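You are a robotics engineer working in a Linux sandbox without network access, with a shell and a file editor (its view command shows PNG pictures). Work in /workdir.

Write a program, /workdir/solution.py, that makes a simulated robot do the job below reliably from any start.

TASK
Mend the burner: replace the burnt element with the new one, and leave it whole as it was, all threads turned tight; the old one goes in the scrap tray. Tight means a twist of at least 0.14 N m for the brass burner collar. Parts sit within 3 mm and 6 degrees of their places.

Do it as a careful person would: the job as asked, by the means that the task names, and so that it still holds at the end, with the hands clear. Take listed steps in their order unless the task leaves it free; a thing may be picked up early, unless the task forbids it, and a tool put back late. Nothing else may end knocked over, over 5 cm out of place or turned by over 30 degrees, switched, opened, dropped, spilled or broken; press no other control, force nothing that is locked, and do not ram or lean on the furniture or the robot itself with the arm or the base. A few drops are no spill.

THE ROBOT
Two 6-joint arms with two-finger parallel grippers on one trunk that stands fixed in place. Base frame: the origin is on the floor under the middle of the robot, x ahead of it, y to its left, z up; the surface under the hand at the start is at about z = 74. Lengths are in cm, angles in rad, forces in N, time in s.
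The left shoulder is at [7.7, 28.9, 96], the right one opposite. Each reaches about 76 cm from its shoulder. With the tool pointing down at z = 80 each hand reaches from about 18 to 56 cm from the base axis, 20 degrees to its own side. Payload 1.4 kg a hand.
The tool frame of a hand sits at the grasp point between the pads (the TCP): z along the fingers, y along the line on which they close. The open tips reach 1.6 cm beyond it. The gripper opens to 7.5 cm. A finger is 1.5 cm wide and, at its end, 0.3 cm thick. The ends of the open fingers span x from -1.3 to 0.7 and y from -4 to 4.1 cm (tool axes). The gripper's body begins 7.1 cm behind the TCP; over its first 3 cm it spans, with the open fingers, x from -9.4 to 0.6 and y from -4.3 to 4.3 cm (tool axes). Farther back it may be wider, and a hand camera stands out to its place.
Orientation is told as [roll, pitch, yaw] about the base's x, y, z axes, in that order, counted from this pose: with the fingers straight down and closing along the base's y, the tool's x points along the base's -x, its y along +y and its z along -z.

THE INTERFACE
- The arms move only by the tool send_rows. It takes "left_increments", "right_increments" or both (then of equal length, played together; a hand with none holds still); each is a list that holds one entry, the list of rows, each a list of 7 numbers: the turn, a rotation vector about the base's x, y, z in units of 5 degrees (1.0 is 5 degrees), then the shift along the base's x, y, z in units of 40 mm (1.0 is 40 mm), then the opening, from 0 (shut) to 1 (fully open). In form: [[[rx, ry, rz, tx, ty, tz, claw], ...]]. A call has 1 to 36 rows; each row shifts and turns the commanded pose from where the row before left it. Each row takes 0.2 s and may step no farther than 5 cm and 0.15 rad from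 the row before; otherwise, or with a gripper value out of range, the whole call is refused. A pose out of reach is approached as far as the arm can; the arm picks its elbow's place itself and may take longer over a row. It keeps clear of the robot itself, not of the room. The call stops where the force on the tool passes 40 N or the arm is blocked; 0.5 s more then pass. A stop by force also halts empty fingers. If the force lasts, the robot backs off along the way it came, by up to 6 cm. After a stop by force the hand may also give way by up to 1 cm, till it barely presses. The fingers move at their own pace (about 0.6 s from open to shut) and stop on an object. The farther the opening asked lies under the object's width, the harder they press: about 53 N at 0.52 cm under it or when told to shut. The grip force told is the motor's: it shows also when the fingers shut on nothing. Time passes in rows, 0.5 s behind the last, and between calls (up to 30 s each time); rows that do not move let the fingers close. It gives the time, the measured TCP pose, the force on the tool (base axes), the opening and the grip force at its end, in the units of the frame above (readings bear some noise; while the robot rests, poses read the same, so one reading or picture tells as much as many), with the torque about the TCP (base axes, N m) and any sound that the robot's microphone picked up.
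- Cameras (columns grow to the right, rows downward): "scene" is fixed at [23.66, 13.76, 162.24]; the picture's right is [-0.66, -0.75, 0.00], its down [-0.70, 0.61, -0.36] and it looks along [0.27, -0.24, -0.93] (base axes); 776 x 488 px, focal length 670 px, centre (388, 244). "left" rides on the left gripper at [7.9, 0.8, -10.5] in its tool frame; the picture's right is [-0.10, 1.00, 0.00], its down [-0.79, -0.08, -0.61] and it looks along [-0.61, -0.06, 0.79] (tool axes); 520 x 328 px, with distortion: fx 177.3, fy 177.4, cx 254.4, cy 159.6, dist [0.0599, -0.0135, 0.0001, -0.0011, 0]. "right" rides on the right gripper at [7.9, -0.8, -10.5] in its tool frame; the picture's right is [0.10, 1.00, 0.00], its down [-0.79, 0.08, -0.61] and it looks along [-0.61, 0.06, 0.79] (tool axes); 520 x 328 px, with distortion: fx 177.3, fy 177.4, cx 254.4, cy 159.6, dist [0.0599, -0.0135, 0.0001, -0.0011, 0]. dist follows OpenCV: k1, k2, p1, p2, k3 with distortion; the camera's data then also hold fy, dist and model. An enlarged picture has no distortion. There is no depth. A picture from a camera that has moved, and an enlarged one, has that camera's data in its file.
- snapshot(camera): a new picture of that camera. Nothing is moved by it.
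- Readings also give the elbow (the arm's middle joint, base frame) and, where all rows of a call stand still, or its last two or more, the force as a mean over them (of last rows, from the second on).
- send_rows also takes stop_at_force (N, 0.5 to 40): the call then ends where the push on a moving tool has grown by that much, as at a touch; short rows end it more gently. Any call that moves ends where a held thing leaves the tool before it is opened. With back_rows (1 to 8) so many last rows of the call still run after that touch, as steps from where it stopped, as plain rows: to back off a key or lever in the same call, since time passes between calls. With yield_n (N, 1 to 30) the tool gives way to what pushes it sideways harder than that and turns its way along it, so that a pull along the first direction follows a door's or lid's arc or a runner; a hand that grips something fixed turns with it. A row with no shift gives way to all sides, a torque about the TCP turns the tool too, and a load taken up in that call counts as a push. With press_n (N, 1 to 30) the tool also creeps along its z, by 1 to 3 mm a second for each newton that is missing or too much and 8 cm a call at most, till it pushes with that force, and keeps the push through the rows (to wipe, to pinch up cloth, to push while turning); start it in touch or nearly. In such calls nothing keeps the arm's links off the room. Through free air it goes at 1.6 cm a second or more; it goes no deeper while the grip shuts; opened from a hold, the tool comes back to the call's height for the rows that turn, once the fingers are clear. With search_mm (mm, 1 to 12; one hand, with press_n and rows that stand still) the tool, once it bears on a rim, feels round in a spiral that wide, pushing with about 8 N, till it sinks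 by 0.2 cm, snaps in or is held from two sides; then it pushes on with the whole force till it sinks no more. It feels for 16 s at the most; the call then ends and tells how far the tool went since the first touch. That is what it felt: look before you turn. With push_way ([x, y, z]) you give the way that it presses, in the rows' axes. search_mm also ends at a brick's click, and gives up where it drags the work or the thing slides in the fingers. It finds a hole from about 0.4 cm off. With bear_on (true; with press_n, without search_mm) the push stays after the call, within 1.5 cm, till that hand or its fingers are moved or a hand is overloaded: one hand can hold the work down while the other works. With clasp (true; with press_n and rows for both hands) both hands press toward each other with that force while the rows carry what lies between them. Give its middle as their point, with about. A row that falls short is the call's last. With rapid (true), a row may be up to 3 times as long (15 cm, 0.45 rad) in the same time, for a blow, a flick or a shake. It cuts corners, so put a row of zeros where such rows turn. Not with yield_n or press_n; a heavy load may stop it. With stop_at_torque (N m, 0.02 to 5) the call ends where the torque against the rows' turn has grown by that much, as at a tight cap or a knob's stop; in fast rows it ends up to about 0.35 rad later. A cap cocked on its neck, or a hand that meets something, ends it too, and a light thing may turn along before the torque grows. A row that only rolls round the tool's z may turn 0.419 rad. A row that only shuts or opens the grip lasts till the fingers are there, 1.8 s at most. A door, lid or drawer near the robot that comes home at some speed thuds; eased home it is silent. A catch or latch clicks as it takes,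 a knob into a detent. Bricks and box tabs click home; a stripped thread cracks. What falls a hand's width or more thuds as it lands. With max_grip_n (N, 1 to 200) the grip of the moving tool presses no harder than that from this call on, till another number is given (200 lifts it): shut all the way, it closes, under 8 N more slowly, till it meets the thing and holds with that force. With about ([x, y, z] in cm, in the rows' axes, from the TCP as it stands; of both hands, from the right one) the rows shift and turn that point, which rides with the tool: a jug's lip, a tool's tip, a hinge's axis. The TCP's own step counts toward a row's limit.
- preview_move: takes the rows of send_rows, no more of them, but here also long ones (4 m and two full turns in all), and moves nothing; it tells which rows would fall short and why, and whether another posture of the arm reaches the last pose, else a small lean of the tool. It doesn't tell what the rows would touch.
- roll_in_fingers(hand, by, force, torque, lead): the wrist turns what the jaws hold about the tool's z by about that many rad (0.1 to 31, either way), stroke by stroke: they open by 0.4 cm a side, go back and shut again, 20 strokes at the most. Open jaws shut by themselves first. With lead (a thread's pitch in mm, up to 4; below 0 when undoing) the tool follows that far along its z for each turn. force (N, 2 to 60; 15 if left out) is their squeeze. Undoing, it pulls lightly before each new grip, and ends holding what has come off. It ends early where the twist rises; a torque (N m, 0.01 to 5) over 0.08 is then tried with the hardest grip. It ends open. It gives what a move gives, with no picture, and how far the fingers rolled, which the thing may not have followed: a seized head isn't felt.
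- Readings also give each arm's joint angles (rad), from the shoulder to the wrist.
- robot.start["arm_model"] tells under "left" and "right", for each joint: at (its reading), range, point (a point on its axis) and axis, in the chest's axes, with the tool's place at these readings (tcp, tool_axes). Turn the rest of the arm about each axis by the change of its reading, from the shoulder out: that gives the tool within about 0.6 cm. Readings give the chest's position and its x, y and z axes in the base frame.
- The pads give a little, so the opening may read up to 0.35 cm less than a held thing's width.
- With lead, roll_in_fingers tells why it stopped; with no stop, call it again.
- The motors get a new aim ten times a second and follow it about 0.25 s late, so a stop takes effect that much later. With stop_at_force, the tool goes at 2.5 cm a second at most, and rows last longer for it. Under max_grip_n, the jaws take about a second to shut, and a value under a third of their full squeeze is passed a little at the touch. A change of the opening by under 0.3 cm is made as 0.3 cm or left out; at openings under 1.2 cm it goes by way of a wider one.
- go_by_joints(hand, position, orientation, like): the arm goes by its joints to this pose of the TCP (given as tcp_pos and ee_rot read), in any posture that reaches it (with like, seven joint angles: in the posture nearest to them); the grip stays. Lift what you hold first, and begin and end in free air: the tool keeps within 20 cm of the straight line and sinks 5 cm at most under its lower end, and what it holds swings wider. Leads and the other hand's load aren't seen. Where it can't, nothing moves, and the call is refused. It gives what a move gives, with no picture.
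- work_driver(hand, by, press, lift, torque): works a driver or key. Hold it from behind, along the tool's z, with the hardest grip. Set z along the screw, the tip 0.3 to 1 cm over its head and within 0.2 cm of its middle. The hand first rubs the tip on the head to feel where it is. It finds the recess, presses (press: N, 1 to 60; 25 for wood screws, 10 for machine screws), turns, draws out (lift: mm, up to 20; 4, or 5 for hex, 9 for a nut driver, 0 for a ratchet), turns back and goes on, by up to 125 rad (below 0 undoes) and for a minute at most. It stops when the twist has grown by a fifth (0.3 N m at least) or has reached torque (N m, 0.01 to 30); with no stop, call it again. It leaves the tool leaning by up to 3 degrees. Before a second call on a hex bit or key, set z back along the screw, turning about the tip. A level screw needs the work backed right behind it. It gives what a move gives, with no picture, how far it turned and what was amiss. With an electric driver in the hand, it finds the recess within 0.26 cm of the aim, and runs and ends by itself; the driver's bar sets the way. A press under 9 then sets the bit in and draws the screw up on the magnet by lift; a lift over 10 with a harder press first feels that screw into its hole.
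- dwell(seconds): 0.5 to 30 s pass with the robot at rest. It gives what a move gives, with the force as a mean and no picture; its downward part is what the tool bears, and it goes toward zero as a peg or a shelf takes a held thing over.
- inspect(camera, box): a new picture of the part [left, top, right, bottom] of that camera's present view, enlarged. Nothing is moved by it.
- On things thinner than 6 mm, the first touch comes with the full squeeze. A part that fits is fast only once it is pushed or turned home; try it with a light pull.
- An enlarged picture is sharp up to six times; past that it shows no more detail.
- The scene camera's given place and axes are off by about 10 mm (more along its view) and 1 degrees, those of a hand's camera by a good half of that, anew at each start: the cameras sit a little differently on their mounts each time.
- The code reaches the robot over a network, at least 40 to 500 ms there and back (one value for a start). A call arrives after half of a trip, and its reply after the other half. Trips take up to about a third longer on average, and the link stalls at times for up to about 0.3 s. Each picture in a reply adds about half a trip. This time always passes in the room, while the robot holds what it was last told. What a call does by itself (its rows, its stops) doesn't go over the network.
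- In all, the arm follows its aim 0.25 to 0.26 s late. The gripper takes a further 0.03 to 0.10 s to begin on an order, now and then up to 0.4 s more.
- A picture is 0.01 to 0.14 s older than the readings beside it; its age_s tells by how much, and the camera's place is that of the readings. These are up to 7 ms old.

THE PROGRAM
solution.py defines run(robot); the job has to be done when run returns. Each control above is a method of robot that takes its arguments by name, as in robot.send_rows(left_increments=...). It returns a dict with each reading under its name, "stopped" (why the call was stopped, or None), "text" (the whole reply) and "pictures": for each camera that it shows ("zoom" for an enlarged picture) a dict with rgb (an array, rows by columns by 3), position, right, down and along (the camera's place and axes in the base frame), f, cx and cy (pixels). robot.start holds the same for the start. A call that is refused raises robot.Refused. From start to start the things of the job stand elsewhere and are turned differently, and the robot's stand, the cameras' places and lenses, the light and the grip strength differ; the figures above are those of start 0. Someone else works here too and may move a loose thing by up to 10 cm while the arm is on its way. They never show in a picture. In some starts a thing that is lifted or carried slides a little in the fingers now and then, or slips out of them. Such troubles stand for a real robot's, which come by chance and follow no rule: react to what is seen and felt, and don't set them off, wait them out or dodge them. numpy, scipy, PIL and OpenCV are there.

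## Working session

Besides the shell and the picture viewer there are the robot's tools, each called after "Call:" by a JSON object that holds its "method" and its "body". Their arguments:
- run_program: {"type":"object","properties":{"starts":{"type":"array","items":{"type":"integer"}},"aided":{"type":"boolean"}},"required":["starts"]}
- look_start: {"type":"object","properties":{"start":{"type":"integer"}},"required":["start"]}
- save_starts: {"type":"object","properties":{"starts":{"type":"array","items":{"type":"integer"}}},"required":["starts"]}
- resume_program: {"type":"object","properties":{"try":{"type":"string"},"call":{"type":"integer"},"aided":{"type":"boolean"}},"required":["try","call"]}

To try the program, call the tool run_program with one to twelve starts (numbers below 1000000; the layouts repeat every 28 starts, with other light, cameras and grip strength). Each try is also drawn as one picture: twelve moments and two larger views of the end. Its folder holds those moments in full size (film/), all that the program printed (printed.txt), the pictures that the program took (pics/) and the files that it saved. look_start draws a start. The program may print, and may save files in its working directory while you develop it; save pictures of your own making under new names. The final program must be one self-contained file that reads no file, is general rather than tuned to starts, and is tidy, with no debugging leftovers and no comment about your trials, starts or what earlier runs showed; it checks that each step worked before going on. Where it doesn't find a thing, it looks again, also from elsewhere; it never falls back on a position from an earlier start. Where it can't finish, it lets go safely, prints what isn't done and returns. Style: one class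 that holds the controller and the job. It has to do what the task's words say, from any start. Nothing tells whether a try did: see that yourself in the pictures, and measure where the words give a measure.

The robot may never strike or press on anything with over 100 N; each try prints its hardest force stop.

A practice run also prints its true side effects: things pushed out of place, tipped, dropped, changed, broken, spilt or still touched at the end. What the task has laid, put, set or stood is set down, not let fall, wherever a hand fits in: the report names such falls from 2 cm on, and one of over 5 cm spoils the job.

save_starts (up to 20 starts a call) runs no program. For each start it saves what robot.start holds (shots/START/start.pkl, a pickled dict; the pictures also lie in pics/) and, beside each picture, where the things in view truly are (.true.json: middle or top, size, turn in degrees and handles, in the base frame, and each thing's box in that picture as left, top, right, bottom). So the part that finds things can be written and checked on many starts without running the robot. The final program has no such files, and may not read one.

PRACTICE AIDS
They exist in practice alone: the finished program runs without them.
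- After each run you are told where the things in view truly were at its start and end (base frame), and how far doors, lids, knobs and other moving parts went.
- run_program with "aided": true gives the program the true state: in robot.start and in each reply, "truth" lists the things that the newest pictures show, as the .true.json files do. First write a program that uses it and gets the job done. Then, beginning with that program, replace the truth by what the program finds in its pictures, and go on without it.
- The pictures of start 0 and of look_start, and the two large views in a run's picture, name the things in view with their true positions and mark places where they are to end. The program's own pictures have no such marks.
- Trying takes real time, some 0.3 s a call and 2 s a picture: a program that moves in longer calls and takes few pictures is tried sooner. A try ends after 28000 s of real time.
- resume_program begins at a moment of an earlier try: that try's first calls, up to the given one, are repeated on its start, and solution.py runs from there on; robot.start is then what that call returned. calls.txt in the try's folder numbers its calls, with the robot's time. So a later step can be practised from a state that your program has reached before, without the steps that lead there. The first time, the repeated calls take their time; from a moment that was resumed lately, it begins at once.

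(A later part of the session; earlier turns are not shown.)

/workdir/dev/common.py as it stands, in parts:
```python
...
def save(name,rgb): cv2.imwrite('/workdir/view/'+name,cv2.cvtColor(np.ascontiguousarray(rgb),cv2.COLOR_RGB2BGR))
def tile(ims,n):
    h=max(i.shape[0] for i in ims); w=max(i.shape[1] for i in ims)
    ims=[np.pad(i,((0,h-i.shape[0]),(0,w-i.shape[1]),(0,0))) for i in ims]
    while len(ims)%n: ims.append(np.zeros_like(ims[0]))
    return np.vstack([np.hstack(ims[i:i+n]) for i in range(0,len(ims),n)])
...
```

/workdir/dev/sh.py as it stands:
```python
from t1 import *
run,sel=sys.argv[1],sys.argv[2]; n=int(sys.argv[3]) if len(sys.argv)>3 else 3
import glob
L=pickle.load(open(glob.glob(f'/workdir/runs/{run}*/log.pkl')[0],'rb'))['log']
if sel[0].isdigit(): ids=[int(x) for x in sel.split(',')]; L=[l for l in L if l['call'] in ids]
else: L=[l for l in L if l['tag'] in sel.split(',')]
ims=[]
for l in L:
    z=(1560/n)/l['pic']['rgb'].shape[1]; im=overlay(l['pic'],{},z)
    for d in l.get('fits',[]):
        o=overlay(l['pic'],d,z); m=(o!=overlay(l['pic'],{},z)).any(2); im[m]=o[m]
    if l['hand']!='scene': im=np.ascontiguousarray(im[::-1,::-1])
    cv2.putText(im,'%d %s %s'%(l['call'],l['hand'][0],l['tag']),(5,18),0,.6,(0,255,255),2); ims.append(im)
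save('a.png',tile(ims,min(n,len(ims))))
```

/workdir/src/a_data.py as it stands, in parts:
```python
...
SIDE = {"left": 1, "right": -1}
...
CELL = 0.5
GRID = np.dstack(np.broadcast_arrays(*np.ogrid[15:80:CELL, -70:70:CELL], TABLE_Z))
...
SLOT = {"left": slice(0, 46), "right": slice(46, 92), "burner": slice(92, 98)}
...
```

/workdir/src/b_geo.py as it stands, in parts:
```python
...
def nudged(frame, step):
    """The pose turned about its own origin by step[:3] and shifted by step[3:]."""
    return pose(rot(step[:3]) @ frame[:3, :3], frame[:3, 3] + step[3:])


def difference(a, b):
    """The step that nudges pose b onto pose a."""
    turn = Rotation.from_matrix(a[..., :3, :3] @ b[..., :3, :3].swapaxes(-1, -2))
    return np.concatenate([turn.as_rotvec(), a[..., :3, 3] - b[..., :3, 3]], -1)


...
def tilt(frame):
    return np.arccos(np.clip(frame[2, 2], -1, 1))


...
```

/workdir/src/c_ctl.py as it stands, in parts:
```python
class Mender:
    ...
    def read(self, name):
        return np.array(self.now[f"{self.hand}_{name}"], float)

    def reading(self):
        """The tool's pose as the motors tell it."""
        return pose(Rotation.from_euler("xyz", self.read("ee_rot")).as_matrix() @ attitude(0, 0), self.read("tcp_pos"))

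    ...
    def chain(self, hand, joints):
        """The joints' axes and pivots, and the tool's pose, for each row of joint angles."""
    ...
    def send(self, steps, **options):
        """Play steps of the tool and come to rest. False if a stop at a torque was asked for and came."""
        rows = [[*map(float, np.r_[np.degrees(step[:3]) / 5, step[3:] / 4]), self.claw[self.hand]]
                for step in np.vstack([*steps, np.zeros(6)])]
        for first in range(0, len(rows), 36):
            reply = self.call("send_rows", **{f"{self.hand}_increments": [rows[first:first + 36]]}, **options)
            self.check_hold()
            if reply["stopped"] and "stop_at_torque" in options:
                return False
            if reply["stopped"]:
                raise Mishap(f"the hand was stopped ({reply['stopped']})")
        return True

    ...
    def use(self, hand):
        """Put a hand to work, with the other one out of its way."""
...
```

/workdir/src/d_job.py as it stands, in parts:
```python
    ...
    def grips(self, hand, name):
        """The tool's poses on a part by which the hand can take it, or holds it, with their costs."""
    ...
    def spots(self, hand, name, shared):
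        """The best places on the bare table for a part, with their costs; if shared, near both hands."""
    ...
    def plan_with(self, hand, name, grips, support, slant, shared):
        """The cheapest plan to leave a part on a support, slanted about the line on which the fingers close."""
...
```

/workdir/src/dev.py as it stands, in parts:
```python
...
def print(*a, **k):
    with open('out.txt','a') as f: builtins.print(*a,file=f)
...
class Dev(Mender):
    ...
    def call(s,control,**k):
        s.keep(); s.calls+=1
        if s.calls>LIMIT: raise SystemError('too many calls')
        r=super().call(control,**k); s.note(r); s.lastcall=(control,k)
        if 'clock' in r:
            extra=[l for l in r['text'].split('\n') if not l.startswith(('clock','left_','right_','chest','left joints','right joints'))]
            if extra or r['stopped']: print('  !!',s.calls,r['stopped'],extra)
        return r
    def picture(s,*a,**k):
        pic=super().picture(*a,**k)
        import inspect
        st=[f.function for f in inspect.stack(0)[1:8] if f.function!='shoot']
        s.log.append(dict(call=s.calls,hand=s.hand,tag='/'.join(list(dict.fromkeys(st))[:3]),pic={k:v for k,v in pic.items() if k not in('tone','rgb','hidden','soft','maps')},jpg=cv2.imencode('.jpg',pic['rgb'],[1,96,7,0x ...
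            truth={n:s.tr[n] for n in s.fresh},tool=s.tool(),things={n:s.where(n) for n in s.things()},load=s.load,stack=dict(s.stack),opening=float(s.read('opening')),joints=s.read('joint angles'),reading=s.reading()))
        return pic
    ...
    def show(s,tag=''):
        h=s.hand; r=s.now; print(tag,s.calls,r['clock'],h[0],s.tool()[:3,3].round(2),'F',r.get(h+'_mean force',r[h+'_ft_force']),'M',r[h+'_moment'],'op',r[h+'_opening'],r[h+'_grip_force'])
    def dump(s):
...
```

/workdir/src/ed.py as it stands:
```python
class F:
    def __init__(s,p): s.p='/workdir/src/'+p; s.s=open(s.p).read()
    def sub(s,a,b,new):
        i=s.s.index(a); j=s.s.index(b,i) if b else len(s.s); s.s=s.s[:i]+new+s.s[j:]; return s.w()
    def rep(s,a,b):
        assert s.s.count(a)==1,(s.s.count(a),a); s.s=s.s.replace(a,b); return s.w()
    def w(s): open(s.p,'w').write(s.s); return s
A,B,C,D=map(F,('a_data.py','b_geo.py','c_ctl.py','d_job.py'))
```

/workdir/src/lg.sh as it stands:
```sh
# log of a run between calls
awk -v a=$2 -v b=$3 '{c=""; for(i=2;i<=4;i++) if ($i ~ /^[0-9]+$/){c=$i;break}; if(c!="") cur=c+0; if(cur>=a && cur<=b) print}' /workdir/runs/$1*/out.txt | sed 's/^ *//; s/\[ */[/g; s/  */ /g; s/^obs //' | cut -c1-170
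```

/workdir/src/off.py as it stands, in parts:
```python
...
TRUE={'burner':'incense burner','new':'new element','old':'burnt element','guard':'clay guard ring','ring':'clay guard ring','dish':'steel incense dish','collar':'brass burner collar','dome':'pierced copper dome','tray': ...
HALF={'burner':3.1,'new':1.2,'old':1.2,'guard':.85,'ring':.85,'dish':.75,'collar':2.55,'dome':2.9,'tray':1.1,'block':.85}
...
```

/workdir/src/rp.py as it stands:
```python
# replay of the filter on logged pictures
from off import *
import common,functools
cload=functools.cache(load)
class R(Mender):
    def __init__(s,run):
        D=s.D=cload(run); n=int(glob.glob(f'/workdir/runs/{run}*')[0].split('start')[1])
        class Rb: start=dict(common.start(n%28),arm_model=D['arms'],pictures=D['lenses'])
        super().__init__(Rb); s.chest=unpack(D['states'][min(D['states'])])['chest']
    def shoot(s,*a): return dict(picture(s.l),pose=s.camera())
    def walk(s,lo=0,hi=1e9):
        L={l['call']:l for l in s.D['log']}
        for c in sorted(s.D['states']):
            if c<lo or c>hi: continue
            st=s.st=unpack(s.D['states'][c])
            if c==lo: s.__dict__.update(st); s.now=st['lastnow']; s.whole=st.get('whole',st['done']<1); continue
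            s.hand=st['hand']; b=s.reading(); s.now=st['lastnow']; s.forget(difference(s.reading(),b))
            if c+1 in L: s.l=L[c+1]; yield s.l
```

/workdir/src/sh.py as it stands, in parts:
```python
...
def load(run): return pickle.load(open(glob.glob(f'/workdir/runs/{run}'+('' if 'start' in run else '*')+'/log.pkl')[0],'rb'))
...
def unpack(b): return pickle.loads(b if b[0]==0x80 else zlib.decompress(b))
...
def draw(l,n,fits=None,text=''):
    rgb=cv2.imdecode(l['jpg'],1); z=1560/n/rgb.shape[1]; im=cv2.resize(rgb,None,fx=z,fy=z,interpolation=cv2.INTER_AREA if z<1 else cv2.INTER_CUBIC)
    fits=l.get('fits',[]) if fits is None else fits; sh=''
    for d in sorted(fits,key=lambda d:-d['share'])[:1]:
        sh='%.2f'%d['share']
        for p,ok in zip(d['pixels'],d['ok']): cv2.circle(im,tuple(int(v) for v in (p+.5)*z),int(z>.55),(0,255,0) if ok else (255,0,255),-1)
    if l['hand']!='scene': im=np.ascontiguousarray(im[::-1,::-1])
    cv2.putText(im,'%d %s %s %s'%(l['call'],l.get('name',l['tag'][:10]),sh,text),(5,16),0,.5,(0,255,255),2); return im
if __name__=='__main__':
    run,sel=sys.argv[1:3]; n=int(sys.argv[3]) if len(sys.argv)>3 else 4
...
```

```bash
cd /workdir/src; cat > f1.py <<'E'
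from rp import *
import matplotlib; matplotlib.use('Agg'); import matplotlib.pyplot as plt
def lags(run):
    b=R(run); out=[]; cmd={}
    for c in sorted(b.D['states']):
        st=unpack(b.D['states'][c]); b.now=st['lastnow']
        if c==0:
            for b.hand in SIDE: cmd[b.hand]=b.reading()
            continue
        ctl,k=st['lastcall']
        if ctl!='send_rows': continue
        h=b.hand=[x for x in SIDE if x+'_increments' in k][0]
        for r in np.array(k[h+'_increments'][0]): cmd[h]=nudged(cmd[h],np.r_[np.radians(r[:3]*5),r[3:6]*4])
        if b.now['stopped']: cmd[h]=b.reading()
        q=b.read('joint angles'); (ax,),(pv,),(T,)=b.chain(h,q[None]); J=np.r_[ax.T,np.cross(ax,T[:3,3]-pv).T]
        d=difference(cmd[h],b.reading()); tau=J.T@np.r_[b.read('moment'),b.read('ft_force')/100]
        out.append(dict(c=c,h=h,q=q,lag=np.linalg.pinv(J)@d,d=d,tau=tau,J=J,load=st['load']))
    return out
if __name__=='__main__':
    fig,A=plt.subplots(len(sys.argv)-1,6,figsize=(18,3.5*(len(sys.argv)-1)),squeeze=False)
    for a,run in zip(A,sys.argv[1:]):
        o=[x for x in lags(run) if x['h']=='right']; q=np.array([x['q'] for x in o]); L=np.array([x['lag'] for x in o]); dq=np.diff(q,axis=0,prepend=q[:1])
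        for ax,j in zip(a,(0,1,3,4,5,6)):
            ax.scatter(range(len(o)),L[:,j]*1e3,c=np.clip(dq[:,j]*1e3,-2,2),cmap='coolwarm',s=16,edgecolors='k',linewidths=.2); ax.grid(); ax.set_title(j)
    plt.tight_layout(); plt.savefig('../view/a.png',dpi=85)
E
python f1.py 025_start18 025_start20
```

```text
Traceback (most recent call last):
  File "/workdir/src/f1.py", line 2, in <module>
    import matplotlib; matplotlib.use('Agg'); import matplotlib.pyplot as plt
    ^^^^^^^^^^^^^^^^^
ModuleNotFoundError: No module named 'matplotlib'
```

View /workdir/view/a.png

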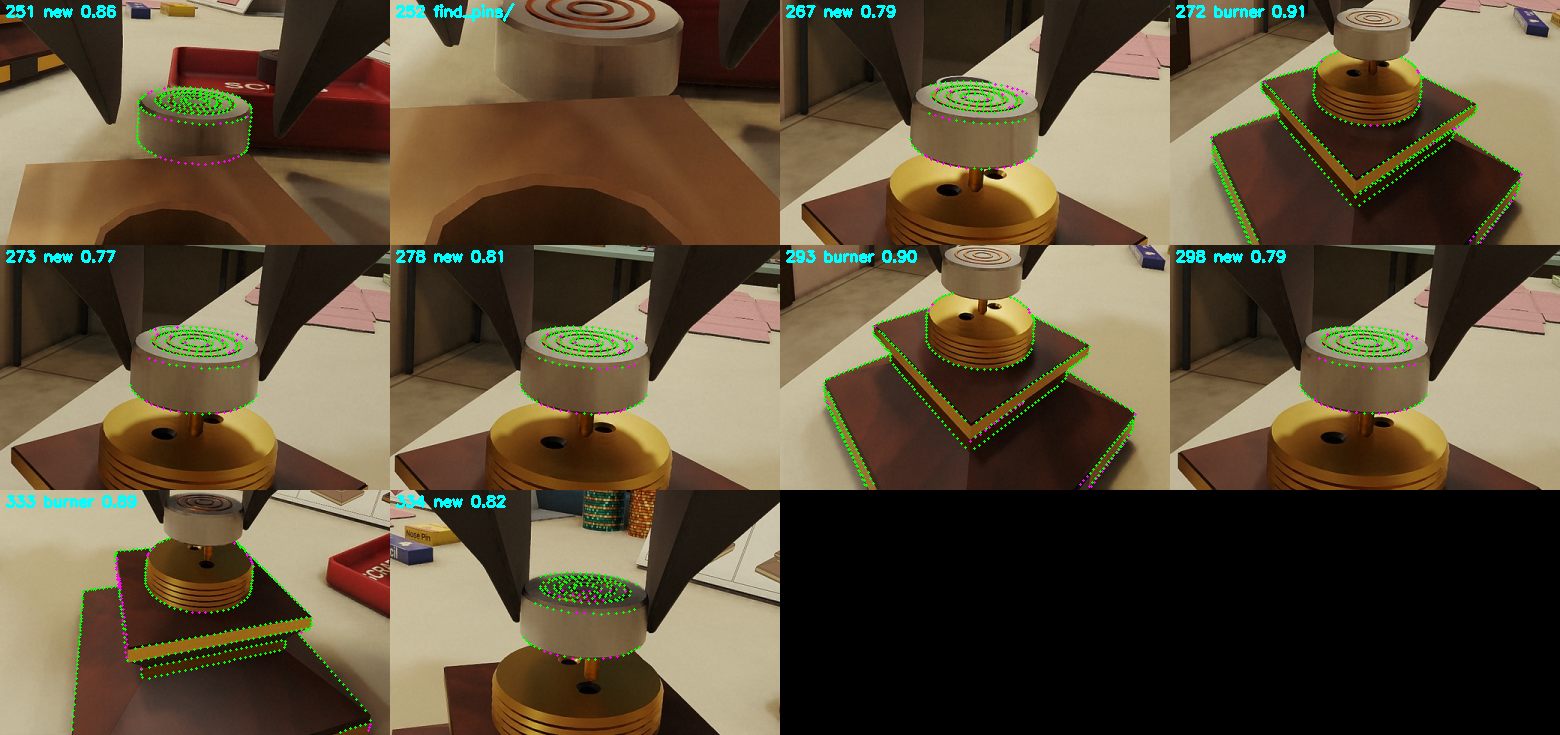

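```bash
cd /workdir/src; python - <<'E'
from ed import *
f=F('f1.py'); f.rep("import matplotlib; matplotlib.use('Agg'); import matplotlib.pyplot as plt\n",'''def plot(x,y,c,lim,t,w=260,h=260):
    im=np.full((h,w,3),255,np.uint8); x=np.array(x,float); x=(x-x.min())/np.ptp(x)*(w-20)+10
    for v in np.arange(-lim,lim+1,lim/4): yy=int(h/2-v/lim*h/2); cv2.line(im,(0,yy),(w,yy),(200,200,200) if v else (0,0,0)); cv2.putText(im,'%g'%v,(0,yy),0,.3,(0,0,0))
    for a,b,k in zip(x,y,c): cv2.circle(im,(int(a),int(np.clip(h/2-b/lim*h/2,0,h))),2,(220,0,0) if k>0 else (0,0,220) if k<0 else (150,150,150),-1)
    cv2.putText(im,str(t),(w//2,12),0,.5,(0,0,0)); im[:,-1]=0; im[-1]=0; return im
''')
f.sub("    fig,A=",None,'''    ims=[]
    for run in sys.argv[1:]:
        o=[x for x in lags(run) if x['h']=='right']; q=np.array([x['q'] for x in o]); L=np.array([x['lag'] for x in o]); dq=np.diff(q,axis=0,prepend=q[:1])
        ims+=[plot(range(len(o)),L[:,j]*1e3,np.fix(dq[:,j]*1e3/1.5),20,j) for j in (0,1,3,4,5,6)]
    save('a.png',tile(ims,6))
''')
E
python f1.py 025_start18 025_start20
```

```text
(no output)
```

View /workdir/view/a.png

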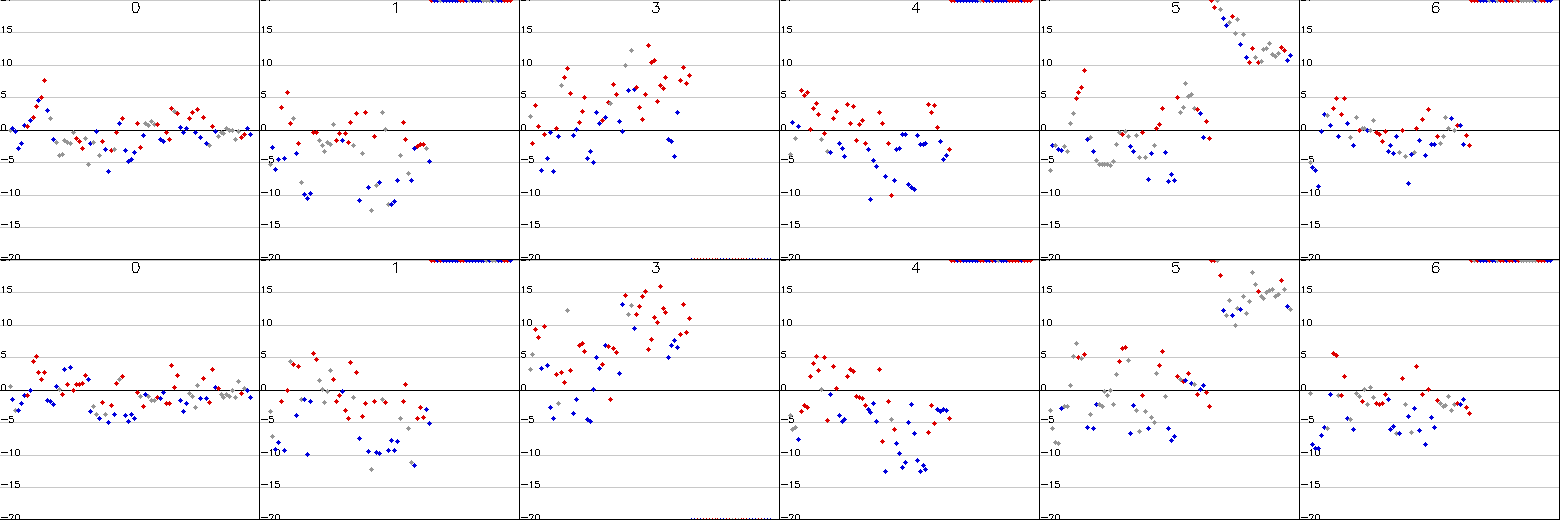

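```bash
cd /workdir/src; cut -c1-200 ../runs/025_start18/out.txt | head -3; python - <<'E'
from f1 import *
o=[x for x in lags('025_start18') if x['h']=='right']
I=[0,1,3,4,5,6]
for a,b in list(zip(o,o[1:]))[27:56]:
    dq=b['q']-a['q']; dc=dq+b['lag']-a['lag']
    f=lambda v:' '.join('%4.0f'%x for x in v[I])
    print(b['c'],'cmd',f(dc*1e3),'| dq',f(dq*1e3),'| lag',f(b['lag']*1e3),'| tau',f(b['tau']*100))
E
```

```text
  !! 64 None ["right hand out of reach, approached as far as the arm can: row 13 (row 13: the arm can't take that pose from this posture; short by 0.7 cm and 0.07 rad)"]
END calls 94 clock 140.8 real 82 cpu 1
33 cmd -139  212    1 -594 -373 -484 | dq -142  209    1 -586 -371 -485 | lag   -2    1    4  -11   -3   -2 | tau   -3   47   90   57    7    8
34 cmd    0   -3   12  -10   -7  -13 | dq    0    0    9  -16   -6  -12 | lag   -2   -2    7   -5   -3   -4 | tau    2  -23  -28  -12   -0    1
36 cmd   -1    7   10  -18    2    1 | dq   -3    2   12  -17    0   -2 | lag   -0    2    5   -6   -1   -1 | tau   25   -5  -10   -4   -9    5
37 cmd   -4  -23  -28   53   -3   -3 | dq    0  -10  -24   45    0    0 | lag   -4  -11    1    3   -4   -3 | tau   48   47   26   -3  -13    4
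38 cmd    5    7  -16    3   13   16 | dq    3    0  -14    5    9   13 | lag   -2   -4   -0    1   -0   -0 | tau   -8   68  216  149    7    6
39 cmd   -3   11   10  -20   -4   -4 | dq   -2    5    0  -12    0    0 | lag   -3    3   10   -7   -4   -4 | tau  -29  -33  -35  -14    9   -4
40 cmd  -20  -13   -6   24  -10  -17 | dq  -17   -2   -2   19   -7  -13 | lag   -6   -9    6   -2   -8   -8 | tau   16   58   57   19    0    1
41 cmd    5   -4    6   -6    1   -1 | dq    2    0    0    2   -3   -5 | lag   -3  -12   12  -10   -4   -4 | tau  -10    5  -24  -24    6   -3
42 cmd    0   15  -16    0    1    0 | dq    0    4  -10   -2    0    0 | lag   -3   -1    6   -8   -2   -4 | tau   41    9   66   53  -14    8
43 cmd   13   -8   31  -26    6    9 | dq   10    0   31  -31    3    5 | lag   -0   -9    6   -3    0    0 | tau   25   12  -32  -32  -11   -0
45 cmd   -1   -5    9  -14    5  -12 | dq   -2   -6   12  -14    4  -10 | lag    1   -8    3   -3    1   -2 | tau  -44  -77 -151  -88   14   -0
46 cmd   24   10    2  -19   15   22 | dq   23   -1    4  -21   12   19 | lag    2    3    2   -1    3    2 | tau    5  -15    6   11   -2   -4
47 cmd  -12   -2   30  -26   -9  -11 | dq   -7    1   26  -26   -2   -5 | lag   -3    0    5   -1   -3   -4 | tau    9  -31  -38  -17   -3    2
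48 cmd   -5  -12   27  -34  -14   31 | dq   -3    0   19  -26  -10   24 | lag   -5  -12   13   -8   -8    3 | tau  -27   25  -31  -37   16   -9
49 cmd  -11   -7   20   -7   -5   -8 | dq  -11   -7   23   -7   -6   -3 | lag   -5  -12   10   -9   -7   -2 | tau   -4   48   15   -7    9   -3
50 cmd  -20  -30   91  -56  -15  -18 | dq  -21  -31   91  -56  -14  -18 | lag   -3  -11   11   -9   -8   -2 | tau  -26   -4  -60  -44   13   -3
51 cmd    6  -16   25  -39   26    5 | dq    2  -19   31  -47   13    4 | lag    1   -8    4   -1    5   -1 | tau  -12  -26  -29  -11    1    0
52 cmd   -2    4   16  -22   -2   -1 | dq    2    0   14  -21    0    0 | lag   -3   -4    7   -2    3   -2 | tau  -31  -50  -50  -14    2   -4
54 cmd   -0    7   14  -19    1    1 | dq   -2    2   14  -19    0    0 | lag   -1    1    6   -2    3   -1 | tau  -22   -2  -12   -4    7    1
55 cmd    2    3   14  -20    4    3 | dq    0    6   12  -20    0    0 | lag    1   -2    8   -2    7    2 | tau    9  -59  -48  -13   -6    2
56 cmd   -0   -5  -13   20   -2   -2 | dq    0    0   -3   14    0    0 | lag    1   -7   -2    4    5    0 | tau   51   46   48   20  -20    4
57 cmd    1   -4  -14   18    0   -1 | dq    0   -3  -14   19    0   -2 | lag    1   -8   -2    3    5    2 | tau  -16   12   -7  -12    9   -5
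58 cmd   -1   -5  -14   21   -2   -2 | dq    0  -10  -12   20    0    0 | lag    1   -3   -4    4    3   -0 | tau   31   38   92   53  -12   10
59 cmd    4   22  -23   -0    3    5 | dq    4   22  -30    3    3    4 | lag    1   -3    3    0    3    1 | tau   -7   17   -6  -10    6   -6
60 cmd   -8    9   40  -45   -4   -6 | dq   -6    9   35  -43   -3   -6 | lag   -1   -2    8   -2    2    1 | tau  -47   -3  -16  -10   17   -2
61 cmd  -12    3   11  -12  -11  -11 | dq  -12    3    9   -9   -7   -8 | lag   -2   -2   10   -4   -1   -2 | tau  -12   14   41   28    6   -1
62 cmd   10   -2   23  -25    9    9 | dq    9   -1   26  -26    7    8 | lag   -0   -3    7   -4    1   -1 | tau    1   -1   -3    0    0   -1
63 cmd    9  -23   13    6    4    8 | dq   10  -21   12    5    7    9 | lag   -1   -5    8   -3   -1   -2 | tau    2   -3  -12   -9    2    4
64 cmd  136 1287 -2531 1623  572 1062 | dq  131  827 -1606 1115  551  993 | lag    3  456 -917  505   20   67 | tau  -35  -58   42  126   14  -17
```

```bash
cd /workdir/src; python - <<'E'
from rp import *
b=R('024_start14'); list(b.walk(229,229)); print(b.arms['right']['range'],b.arms['right']['point'],b.arms['right']['at'],b.arms['right']['tcp'],b.hand,{k:v[:3,3].round(1) for k,v in b.place.items()},tilt(b.place['guard']))
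for h in SIDE:
    g,c=b.grips(h,'guard'); print(h,len(g),[np.arcsin(-x[2,0]).round(2) for x in g][:20], b.errors[SLOT[h]][:7].round(3))
    print([b.plan_with(h,'guard',(g,c),s,0,s=='table') is not None for s in('burner','table')], [x[1][:2,3] for x in b.spots(h,'guard',True)])
ims=[]
for r in('024_start1','024_start8','024_start14','024_start37'):
    b=R(r); list(b.walk(150,150)); im=cv2.applyColorMap(np.uint8(np.clip(b.room*30,0,255)),cv2.COLORMAP_JET)[...,::-1].copy(); im[b.room==0]=0; im[(abs(b.room-3.7)<.25)]=255
    for n,o in b.D['tr'].items():
        if 'size' in o: c=(np.array(o['centre'][:2])-GRID[0,0,:2])/CELL; cv2.polylines(im,[cv2.boxPoints(((c[1],c[0]),(o['size'][1]*2,o['size'][0]*2),-o['yaw'])).astype(int)],True,(255,0,255))
    ims.append(cv2.resize(im[::-1,::-1],None,fx=2.5,fy=2.5,interpolation=0))
save('a.png',tile(ims,2))
E
```

```text
[[-2.58309, 3.01942], [-1.53589, 2.05949], [0.0, 0.0], [0.03491, 3.05433], [-1.53589, 1.53589], [0.03491, 3.10669], [-2.05949, 2.05949]] [[6.0, -30.0, -4.09], [7.74, -29.02, 0.0], [7.74, -29.02, 0.0], [13.02, -26.06, 25.7], [34.73, -13.88, 29.81], [38.2, -11.94, 22.43], [34.77, -13.87, 18.88]] [0.51121, 0.23143, 0.0, 1.41546, 1.49069, 1.57237, 0.51138] [30.43, -13.86, 5.77] left {'burner': array([46.1, -7.8, 74. ]), 'tray': array([60.8,  5.9, 74. ]), 'dome': array([35. ,  1.3, 74.1]), 'collar': array([42. ,  7.9, 74. ]), 'guard': array([27. , -4.4, 73.5]), 'old': array([60.5,  7. , 74.3])} 0.004891826758456348
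left 0 [] [ 0.021 -0.016  0.    -0.004 -0.022 -0.019 -0.031]
[False, False] [array([30.5, -7.5]), array([26.5, -4.5]), array([ 27.5, -11.5]), array([ 41., -18.]), array([49.5, 14.5]), array([52.5, 18.5])]
right 0 [] [-0.012 -0.007  0.    -0.005  0.044  0.045 -0.006]
[False, False] [array([30.5, -7.5]), array([26.5, -4.5]), array([ 27.5, -11.5]), array([ 41., -19.]), array([49.5, 14.5]), array([53.5, 18. ])]
```

View /workdir/view/a.png

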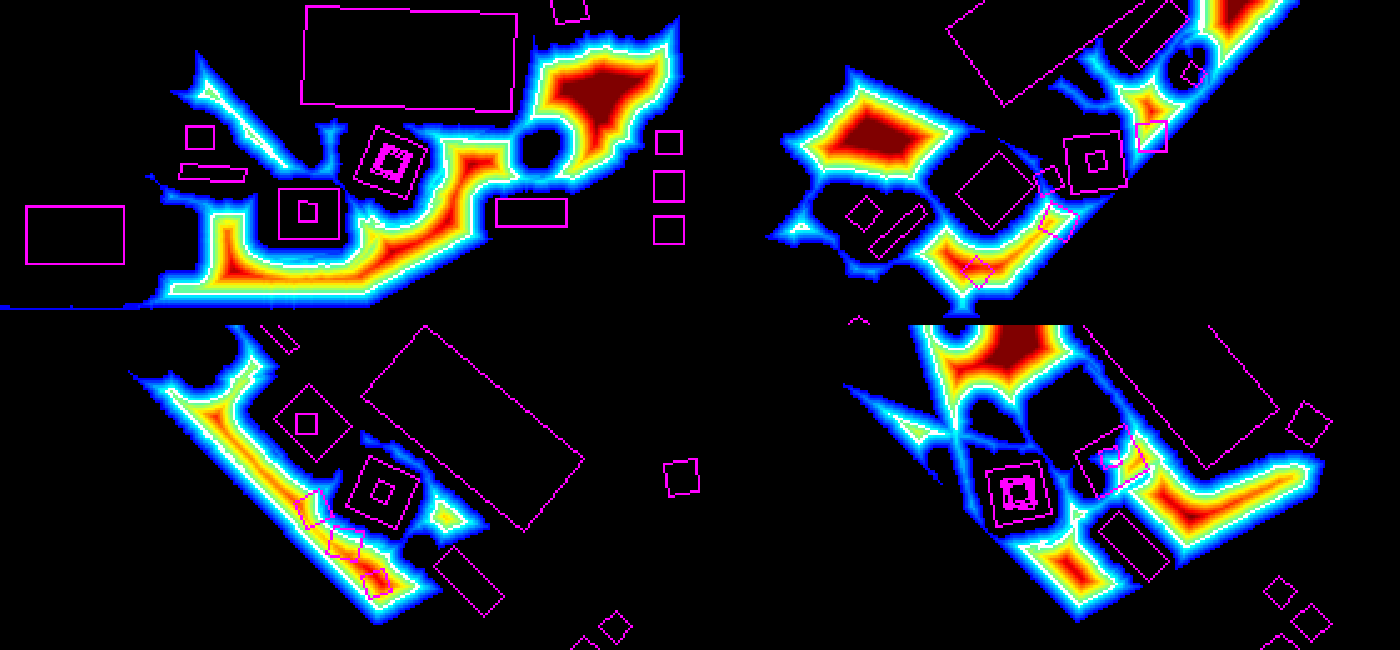

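```bash
cd /workdir/src; sh lg.sh 024_start1 129 129; sh lg.sh 024_start1 246 256 | grep collar; sh lg.sh 024_start1 335 363 | cut -c1-120; python - <<'E'
from rp import *
for r,a in (('024_start1',351),('024_start37',473)):
  D=load(r)
  for c in range(a,a+9):
    st=unpack(D['states'][c]); n=st['lastnow']; h=st['hand']; print(c,n[h+'_ee_rot'][2],n[h+'_ft_force'],n[h+'_moment'],n[h+'_opening'])
E
python sh.py 024_start1 129,246,247,248,252 4
```

```text
129 collar 0.82 [33. -4.39 74.14] t0.2 y75 true [34.4, -5.1, 76.5] t0 y22 err [-1.4 0.7 0.19]
>take guard table 129 260.4 r [32.74 -4.44 82.61] F [-0.3, -0.8, 0.2] M [0.0, 0.04, 0.04] op 7.49 0.1
247 collar 0.01 FAIL [33. -4.39 74.14] t0.2 y75 true [26.3, -1.2, 76.5] t0 y22 err [6.7 -3.2 0.19]
Trying again: the collar is not where it was.
>find collar 249 448.4 r [32.73 -4.73 89.93] F [0.8, 0.6, -0.6] M [0.01, -0.02, 0.05] op 7.49 0.2
>take collar burner 252 450.5 r [30.07 -7.21 100.02] F [0.1, 0.1, -0.9] M [0.02, 0.01, -0.02] op 7.49 0.1
254 collar 0.76 [25.17 -0.64 74.18] t0.3 y0 true [26.3, -1.2, 76.5] t0 y22 err [-1.13 0.55 0.23]
256 collar 0.86 [25.25 -0.65 74.15] t0.3 y0 true [26.3, -1.2, 76.5] t0 y22 err [-1.04 0.54 0.2 ]
335 collar S 0.90 [46.34 -7.89 79.3 ] t0.1 y-39 true [47.5, -8.1, 81.8] t0 y123 err [-1.17 0.21 0.05]
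341 burner 0.86 [46.26 -7.85 74.01] t0.1 y66 true [47.6, -8.1, 77.1] t0 y-114 err [-1.33 0.26 0.01]
342 collar S 0.89 [46.27 -7.82 79.23] t0.2 y-39 true [47.6, -8.1, 81.7] t0 y-9 err [-1.33 0.28 0.08]
!! 345 stopped in row 3 (right hand): the torque grew by the amount asked; the commanded pose is now the measured one ['
348 burner 0.86 [46.12 -7.86 74.01] t0.1 y68 true [47.4, -8.1, 77.1] t0 y-111 err [-1.28 0.24 0.01]
349 collar S 0.91 [46.13 -7.82 79.22] t0.1 y-37 true [47.4, -8.1, 81.7] t0 y-15 err [-1.27 0.28 0.07]
>twist_home 351 656.3 r [46.18 -8.22 82.07] F [4.2, 2.8, 0.2] M [-0.09, 0.02, -0.03] op 7.49 0.0
!! 353 stopped in row 5 (right hand): the torque grew by the amount asked; the commanded pose is now the measured one ['
360 burner 0.88 [46.22 -8.01 74.01] t0.1 y67 true [47.4, -8.2, 77.1] t0 y-113 err [-1.18 0.19 0.01]
361 collar S 0.91 [46.26 -7.98 79.18] t0.2 y-39 true [47.4, -8.2, 81.7] t0 y-21 err [-1.13 0.23 0.03]
>take dome burner 363 675.8 r [45.87 -8.15 86.8 ] F [0.5, 0.5, -0.9] M [-0.01, -0.03, -0.01] op 7.46 0.1
351 1.71 [4.2, 2.8, 0.2] [-0.09, 0.02, -0.03] 7.49
352 1.71 [-2.6, -1.7, -0.1] [0.0, -0.12, 0.03] 5.85
353 1.633 [0.0, -0.2, 0.2] [0.05, -0.13, -0.09] 5.85
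354 1.62 [2.6, 0.7, 0.8] [-0.07, 0.4, 0.38] 5.85
355 1.62 [3.3, 0.3, 2.8] [0.02, 0.36, 0.32] 5.85
356 1.592 [2.2, 0.5, 2.4] [-0.01, 0.37, 0.42] 5.85
357 1.592 [2.4, 0.0, 2.1] [-0.02, 0.49, 0.42] 5.85
358 1.557 [-0.9, -0.4, 0.1] [-0.01, 0.02, 0.03] 7.46
359 0.513 [-1.3, -1.8, 0.0] [0.03, 0.04, 0.08] 7.46
473 0.622 [-1.4, 1.5, 1.3] [0.02, -0.01, 0.0] 7.49
474 0.623 [-0.8, 0.5, 0.8] [-0.23, -0.15, 0.01] 5.81
475 0.51 [-0.1, -1.3, -0.8] [0.11, 0.1, -0.01] 5.81
476 0.499 [1.0, -1.3, 1.1] [0.03, -0.03, 0.39] 5.81
477 0.499 [0.9, -1.1, 0.4] [0.02, -0.04, 0.33] 5.81
478 0.484 [0.5, -2.5, 2.5] [0.19, -0.03, 0.59] 5.81
479 0.484 [1.3, -2.5, 4.1] [0.19, 0.06, 0.56] 5.81
480 0.44 [1.5, 0.6, 0.0] [0.06, 0.02, 0.05] 7.49
481 -0.566 [-1.8, 0.8, -0.7] [-0.04, -0.03, 0.03] 7.49
```

View /workdir/view/a.png

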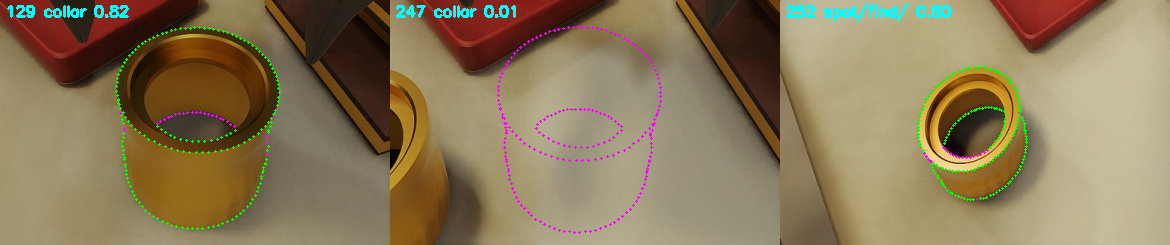

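```bash
cd /workdir/src; cat > mv.py <<'E'
from off import *
# things that moved while not held, and slides in the hand
for d in sorted(glob.glob(f'/workdir/runs/{sys.argv[1]}*')):
  D=load(d.split('/')[-1]); last={}; held=None; out=[]
  for l in D['log']:
    for k,o in l['truth'].items():
        if 'size' not in o or 'centre' not in o: continue
        mine=l['load'] and (k==TRUE[l['load']] or l['load']=='guard' and 'dish' in k)
        if k in last and not mine and not last[k][2] and (norm(np.subtract(o['centre'],last[k][1]['centre']))>.7 or abs(o['tilt']-last[k][1]['tilt'])>8):
            out.append('%s %d-%d %s t%d->%s t%d tool %s->%s'%(k,last[k][0]['call'],l['call'],last[k][1]['centre'],last[k][1]['tilt'],o['centre'],o['tilt'],last[k][0]['tool'][:3,3].round(),l['tool'][:3,3].round()))
        last[k]=(l,o,mine)
    if l['load'] and l.get('name')==l['load']:
        st=unpack(D['states'][l['call']]); a=inv(l['tool'])@l['things'][l['load']]; b=inv(l['tool'])@l['pic']['pose']@st['held']; s=(b-a)@(0,0,HALF[l['load']],1)
        if norm(s)>.3 or norm(a[:3,2]-b[:3,2])>.06: out.append('slide %s %d %s %s'%(l['load'],l['call'],s[:3].round(2),difference(b,a)[:3].round(2)))
  print(d.split('/')[-1],*out,sep='\n   ')
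E
python mv.py 024
```

```text
024_start1
   slide guard 220 [-0.23 -0.11 -0.02] [-0.03 -0.74 -0.  ]
   slide guard 222 [0.06 0.05 0.17] [0.03 0.72 0.  ]
   brass burner collar 244-247 [34.4, -5.1, 76.5] t0->[26.3, -1.2, 76.5] t0 tool [46. -8. 86.]->[33. -5. 84.]
024_start14
   glass bangle pack 26-31 [42.4, -70.7, 79.5] t0->[53.0, -58.7, 80.5] t0 tool [ 33. -37. 100.]->[ 40. -20. 100.]
   slide guard 140 [-0.38 -0.06 -0.12] [-0.02 -0.9  -0.  ]
   slide guard 143 [0.27 0.07 0.44] [0.02 0.92 0.  ]
   glass bangle pack 31-156 [53.0, -58.7, 80.5] t0->[49.5, -66.5, 78.2] t0 tool [ 40. -20. 100.]->[41. -2. 95.]
024_start37
   white stone bangle 29-43 [8.1, -40.0, 74.6] t0->[20.5, -39.9, 74.6] t0 tool [ 32. -19. 100.]->[33.  1. 82.]
   gold stone bangle 29-43 [14.3, -46.1, 74.8] t0->[14.3, -33.7, 74.8] t0 tool [ 32. -19. 100.]->[33.  1. 82.]
   white stone bangle 48-51 [20.5, -39.9, 74.6] t0->[8.1, -40.0, 74.6] t0 tool [33.  1. 83.]->[41. 10. 95.]
   gold stone bangle 48-51 [14.3, -33.7, 74.8] t0->[14.3, -46.1, 74.8] t0 tool [33.  1. 83.]->[41. 10. 95.]
   glass bangle pack 58-60 [60.1, -51.6, 80.5] t0->[49.5, -63.7, 79.5] t0 tool [46.  6. 94.]->[41.  9. 94.]
   glass bangle pack 60-61 [49.5, -63.7, 79.5] t0->[60.1, -51.6, 80.5] t0 tool [41.  9. 94.]->[41.  9. 94.]
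   glass bangle pack 157-164 [60.1, -51.6, 80.5] t0->[49.5, -63.7, 79.5] t0 tool [46.  6. 83.]->[30. -8. 80.]
   white stone bangle 179-182 [8.1, -40.0, 74.6] t0->[20.5, -39.9, 74.6] t0 tool [46.  6. 85.]->[58. 26. 79.]
   gold stone bangle 179-182 [14.3, -46.1, 74.8] t0->[14.3, -33.7, 74.8] t0 tool [46.  6. 85.]->[58. 26. 79.]
   white stone bangle 187-189 [20.5, -39.9, 74.6] t0->[8.1, -40.0, 74.6] t0 tool [58. 26. 80.]->[46.  6. 87.]
   glass bangle pack 170-189 [49.5, -63.7, 79.5] t0->[60.1, -51.6, 80.5] t0 tool [31. -8. 83.]->[46.  6. 87.]
   gold stone bangle 187-189 [14.3, -33.7, 74.8] t0->[14.3, -46.1, 74.8] t0 tool [58. 26. 80.]->[46.  6. 87.]
   scrap tray 202-204 [60.4, -4.8, 75.1] t0->[52.5, -12.3, 75.1] t0 tool [58. -5. 80.]->[ 46. -17.  80.]
   new element 202-204 [49.4, -7.7, 75.2] t0->[44.2, -11.4, 75.2] t0 tool [58. -5. 80.]->[ 46. -17.  80.]
   white stone bangle 209-212 [8.1, -40.0, 74.6] t0->[20.5, -39.9, 74.6] t0 tool [ 46. -17.  80.]->[ 46. -19.  82.]
   glass bangle pack 209-212 [60.1, -51.6, 80.5] t0->[56.6, -59.4, 78.2] t0 tool [ 46. -17.  80.]->[ 46. -19.  82.]
   glass bangle pack 219-225 [56.6, -59.4, 78.2] t0->[60.1, -51.6, 80.5] t0 tool [ 45. -18.  78.]->[ 50. -10.  90.]
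   gold stone bangle 219-228 [14.3, -46.1, 74.8] t0->[14.3, -33.7, 74.8] t0 tool [ 45. -18.  78.]->[ 51. -13.  80.]
   gold stone bangle 350-352 [14.3, -33.7, 74.8] t0->[14.3, -46.1, 74.8] t0 tool [57. 26. 77.]->[46.  6. 87.]
   white stone bangle 352-353 [20.5, -39.9, 74.6] t0->[8.1, -40.0, 74.6] t0 tool [46.  6. 87.]->[46.  6. 87.]
   white stone bangle 355-356 [8.1, -40.0, 74.6] t0->[20.5, -39.9, 74.6] t0 tool [46.  6. 85.]->[46.  6. 85.]
   white stone bangle 356-358 [20.5, -39.9, 74.6] t0->[8.1, -40.0, 74.6] t0 tool [46.  6. 85.]->[46.  6. 84.]
   glass bangle pack 255-371 [60.1, -51.6, 80.5] t0->[49.5, -63.7, 79.5] t0 tool [ 43. -12.  78.]->[30. -8. 85.]
   white stone bangle 380-381 [8.1, -40.0, 74.6] t0->[20.5, -39.9, 74.6] t0 tool [46.  5. 89.]->[46.  5. 89.]
   white stone bangle 396-401 [20.5, -39.9, 74.6] t0->[8.1, -40.0, 74.6] t0 tool [46.  6. 86.]->[46.  6. 83.]
   glass bangle pack 378-408 [49.5, -63.7, 79.5] t0->[60.1, -51.6, 80.5] t0 tool [30. -7. 78.]->[46.  5. 91.]
   glass bangle pack 483-488 [60.1, -51.6, 80.5] t0->[49.5, -63.7, 79.5] t0 tool [46.  6. 82.]->[33.  1. 85.]
   glass bangle pack 495-507 [49.5, -63.7, 79.5] t0->[60.1, -51.6, 80.5] t0 tool [34.  1. 81.]->[46.  6. 89.]
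024_start8
   slide dome 45 [ 0.14 -0.    0.34] [ 0.   -0.02 -0.  ]
   steel incense dish 144-148 [47.7, -9.1, 82.4] t0->[47.5, -9.3, 83.9] t26 tool [48. -9. 83.]->[47. -9. 87.]
   steel incense dish 148-151 [47.5, -9.3, 83.9] t26->[43.8, 0.4, 74.7] t180 tool [47. -9. 87.]->[36. -1. 80.]
   slide guard 166 [-0.21 -0.1  -0.3 ] [-0.03 -0.89 -0.01]
```

```bash
cd /workdir/src; sed -i "s/if 'size' not in o or 'centre' not in o: continue/if 'size' not in o or 'centre' not in o or 'bangle' in k: continue/" mv.py; sh lg.sh 024_start8 40 51 | grep dome; python - <<'E'
from off import *
ims=[]
for r,cs in (('024_start1',(220,222)),('024_start14',(140,143)),('024_start8',(45,))):
    for l in load(r)['log']:
        if l['call'] in cs:
            for f in l['fits']: ims.append(draw(l,3,[f]))
save('a.png',tile(ims[:9],3))
E
```

```text
42 dome H 0.86 [47.95 -8.29 85.67] t0.2 y8 true [47.4, -9.3, 88.5] t1 y-83 err [0.56 1. 0.07]
45 dome H 0.88 [53.67 -19.56 76.33] t1.2 y-0 true [52.8, -20.4, 79.2] t0 y-88 err [0.82 0.82 0.02]
51 dome 0.89 [53.57 -19.43 73.98] t0.4 y0 true [52.7, -20.4, 76.9] t0 y-88 err [0.85 0.97 -0.02]
```

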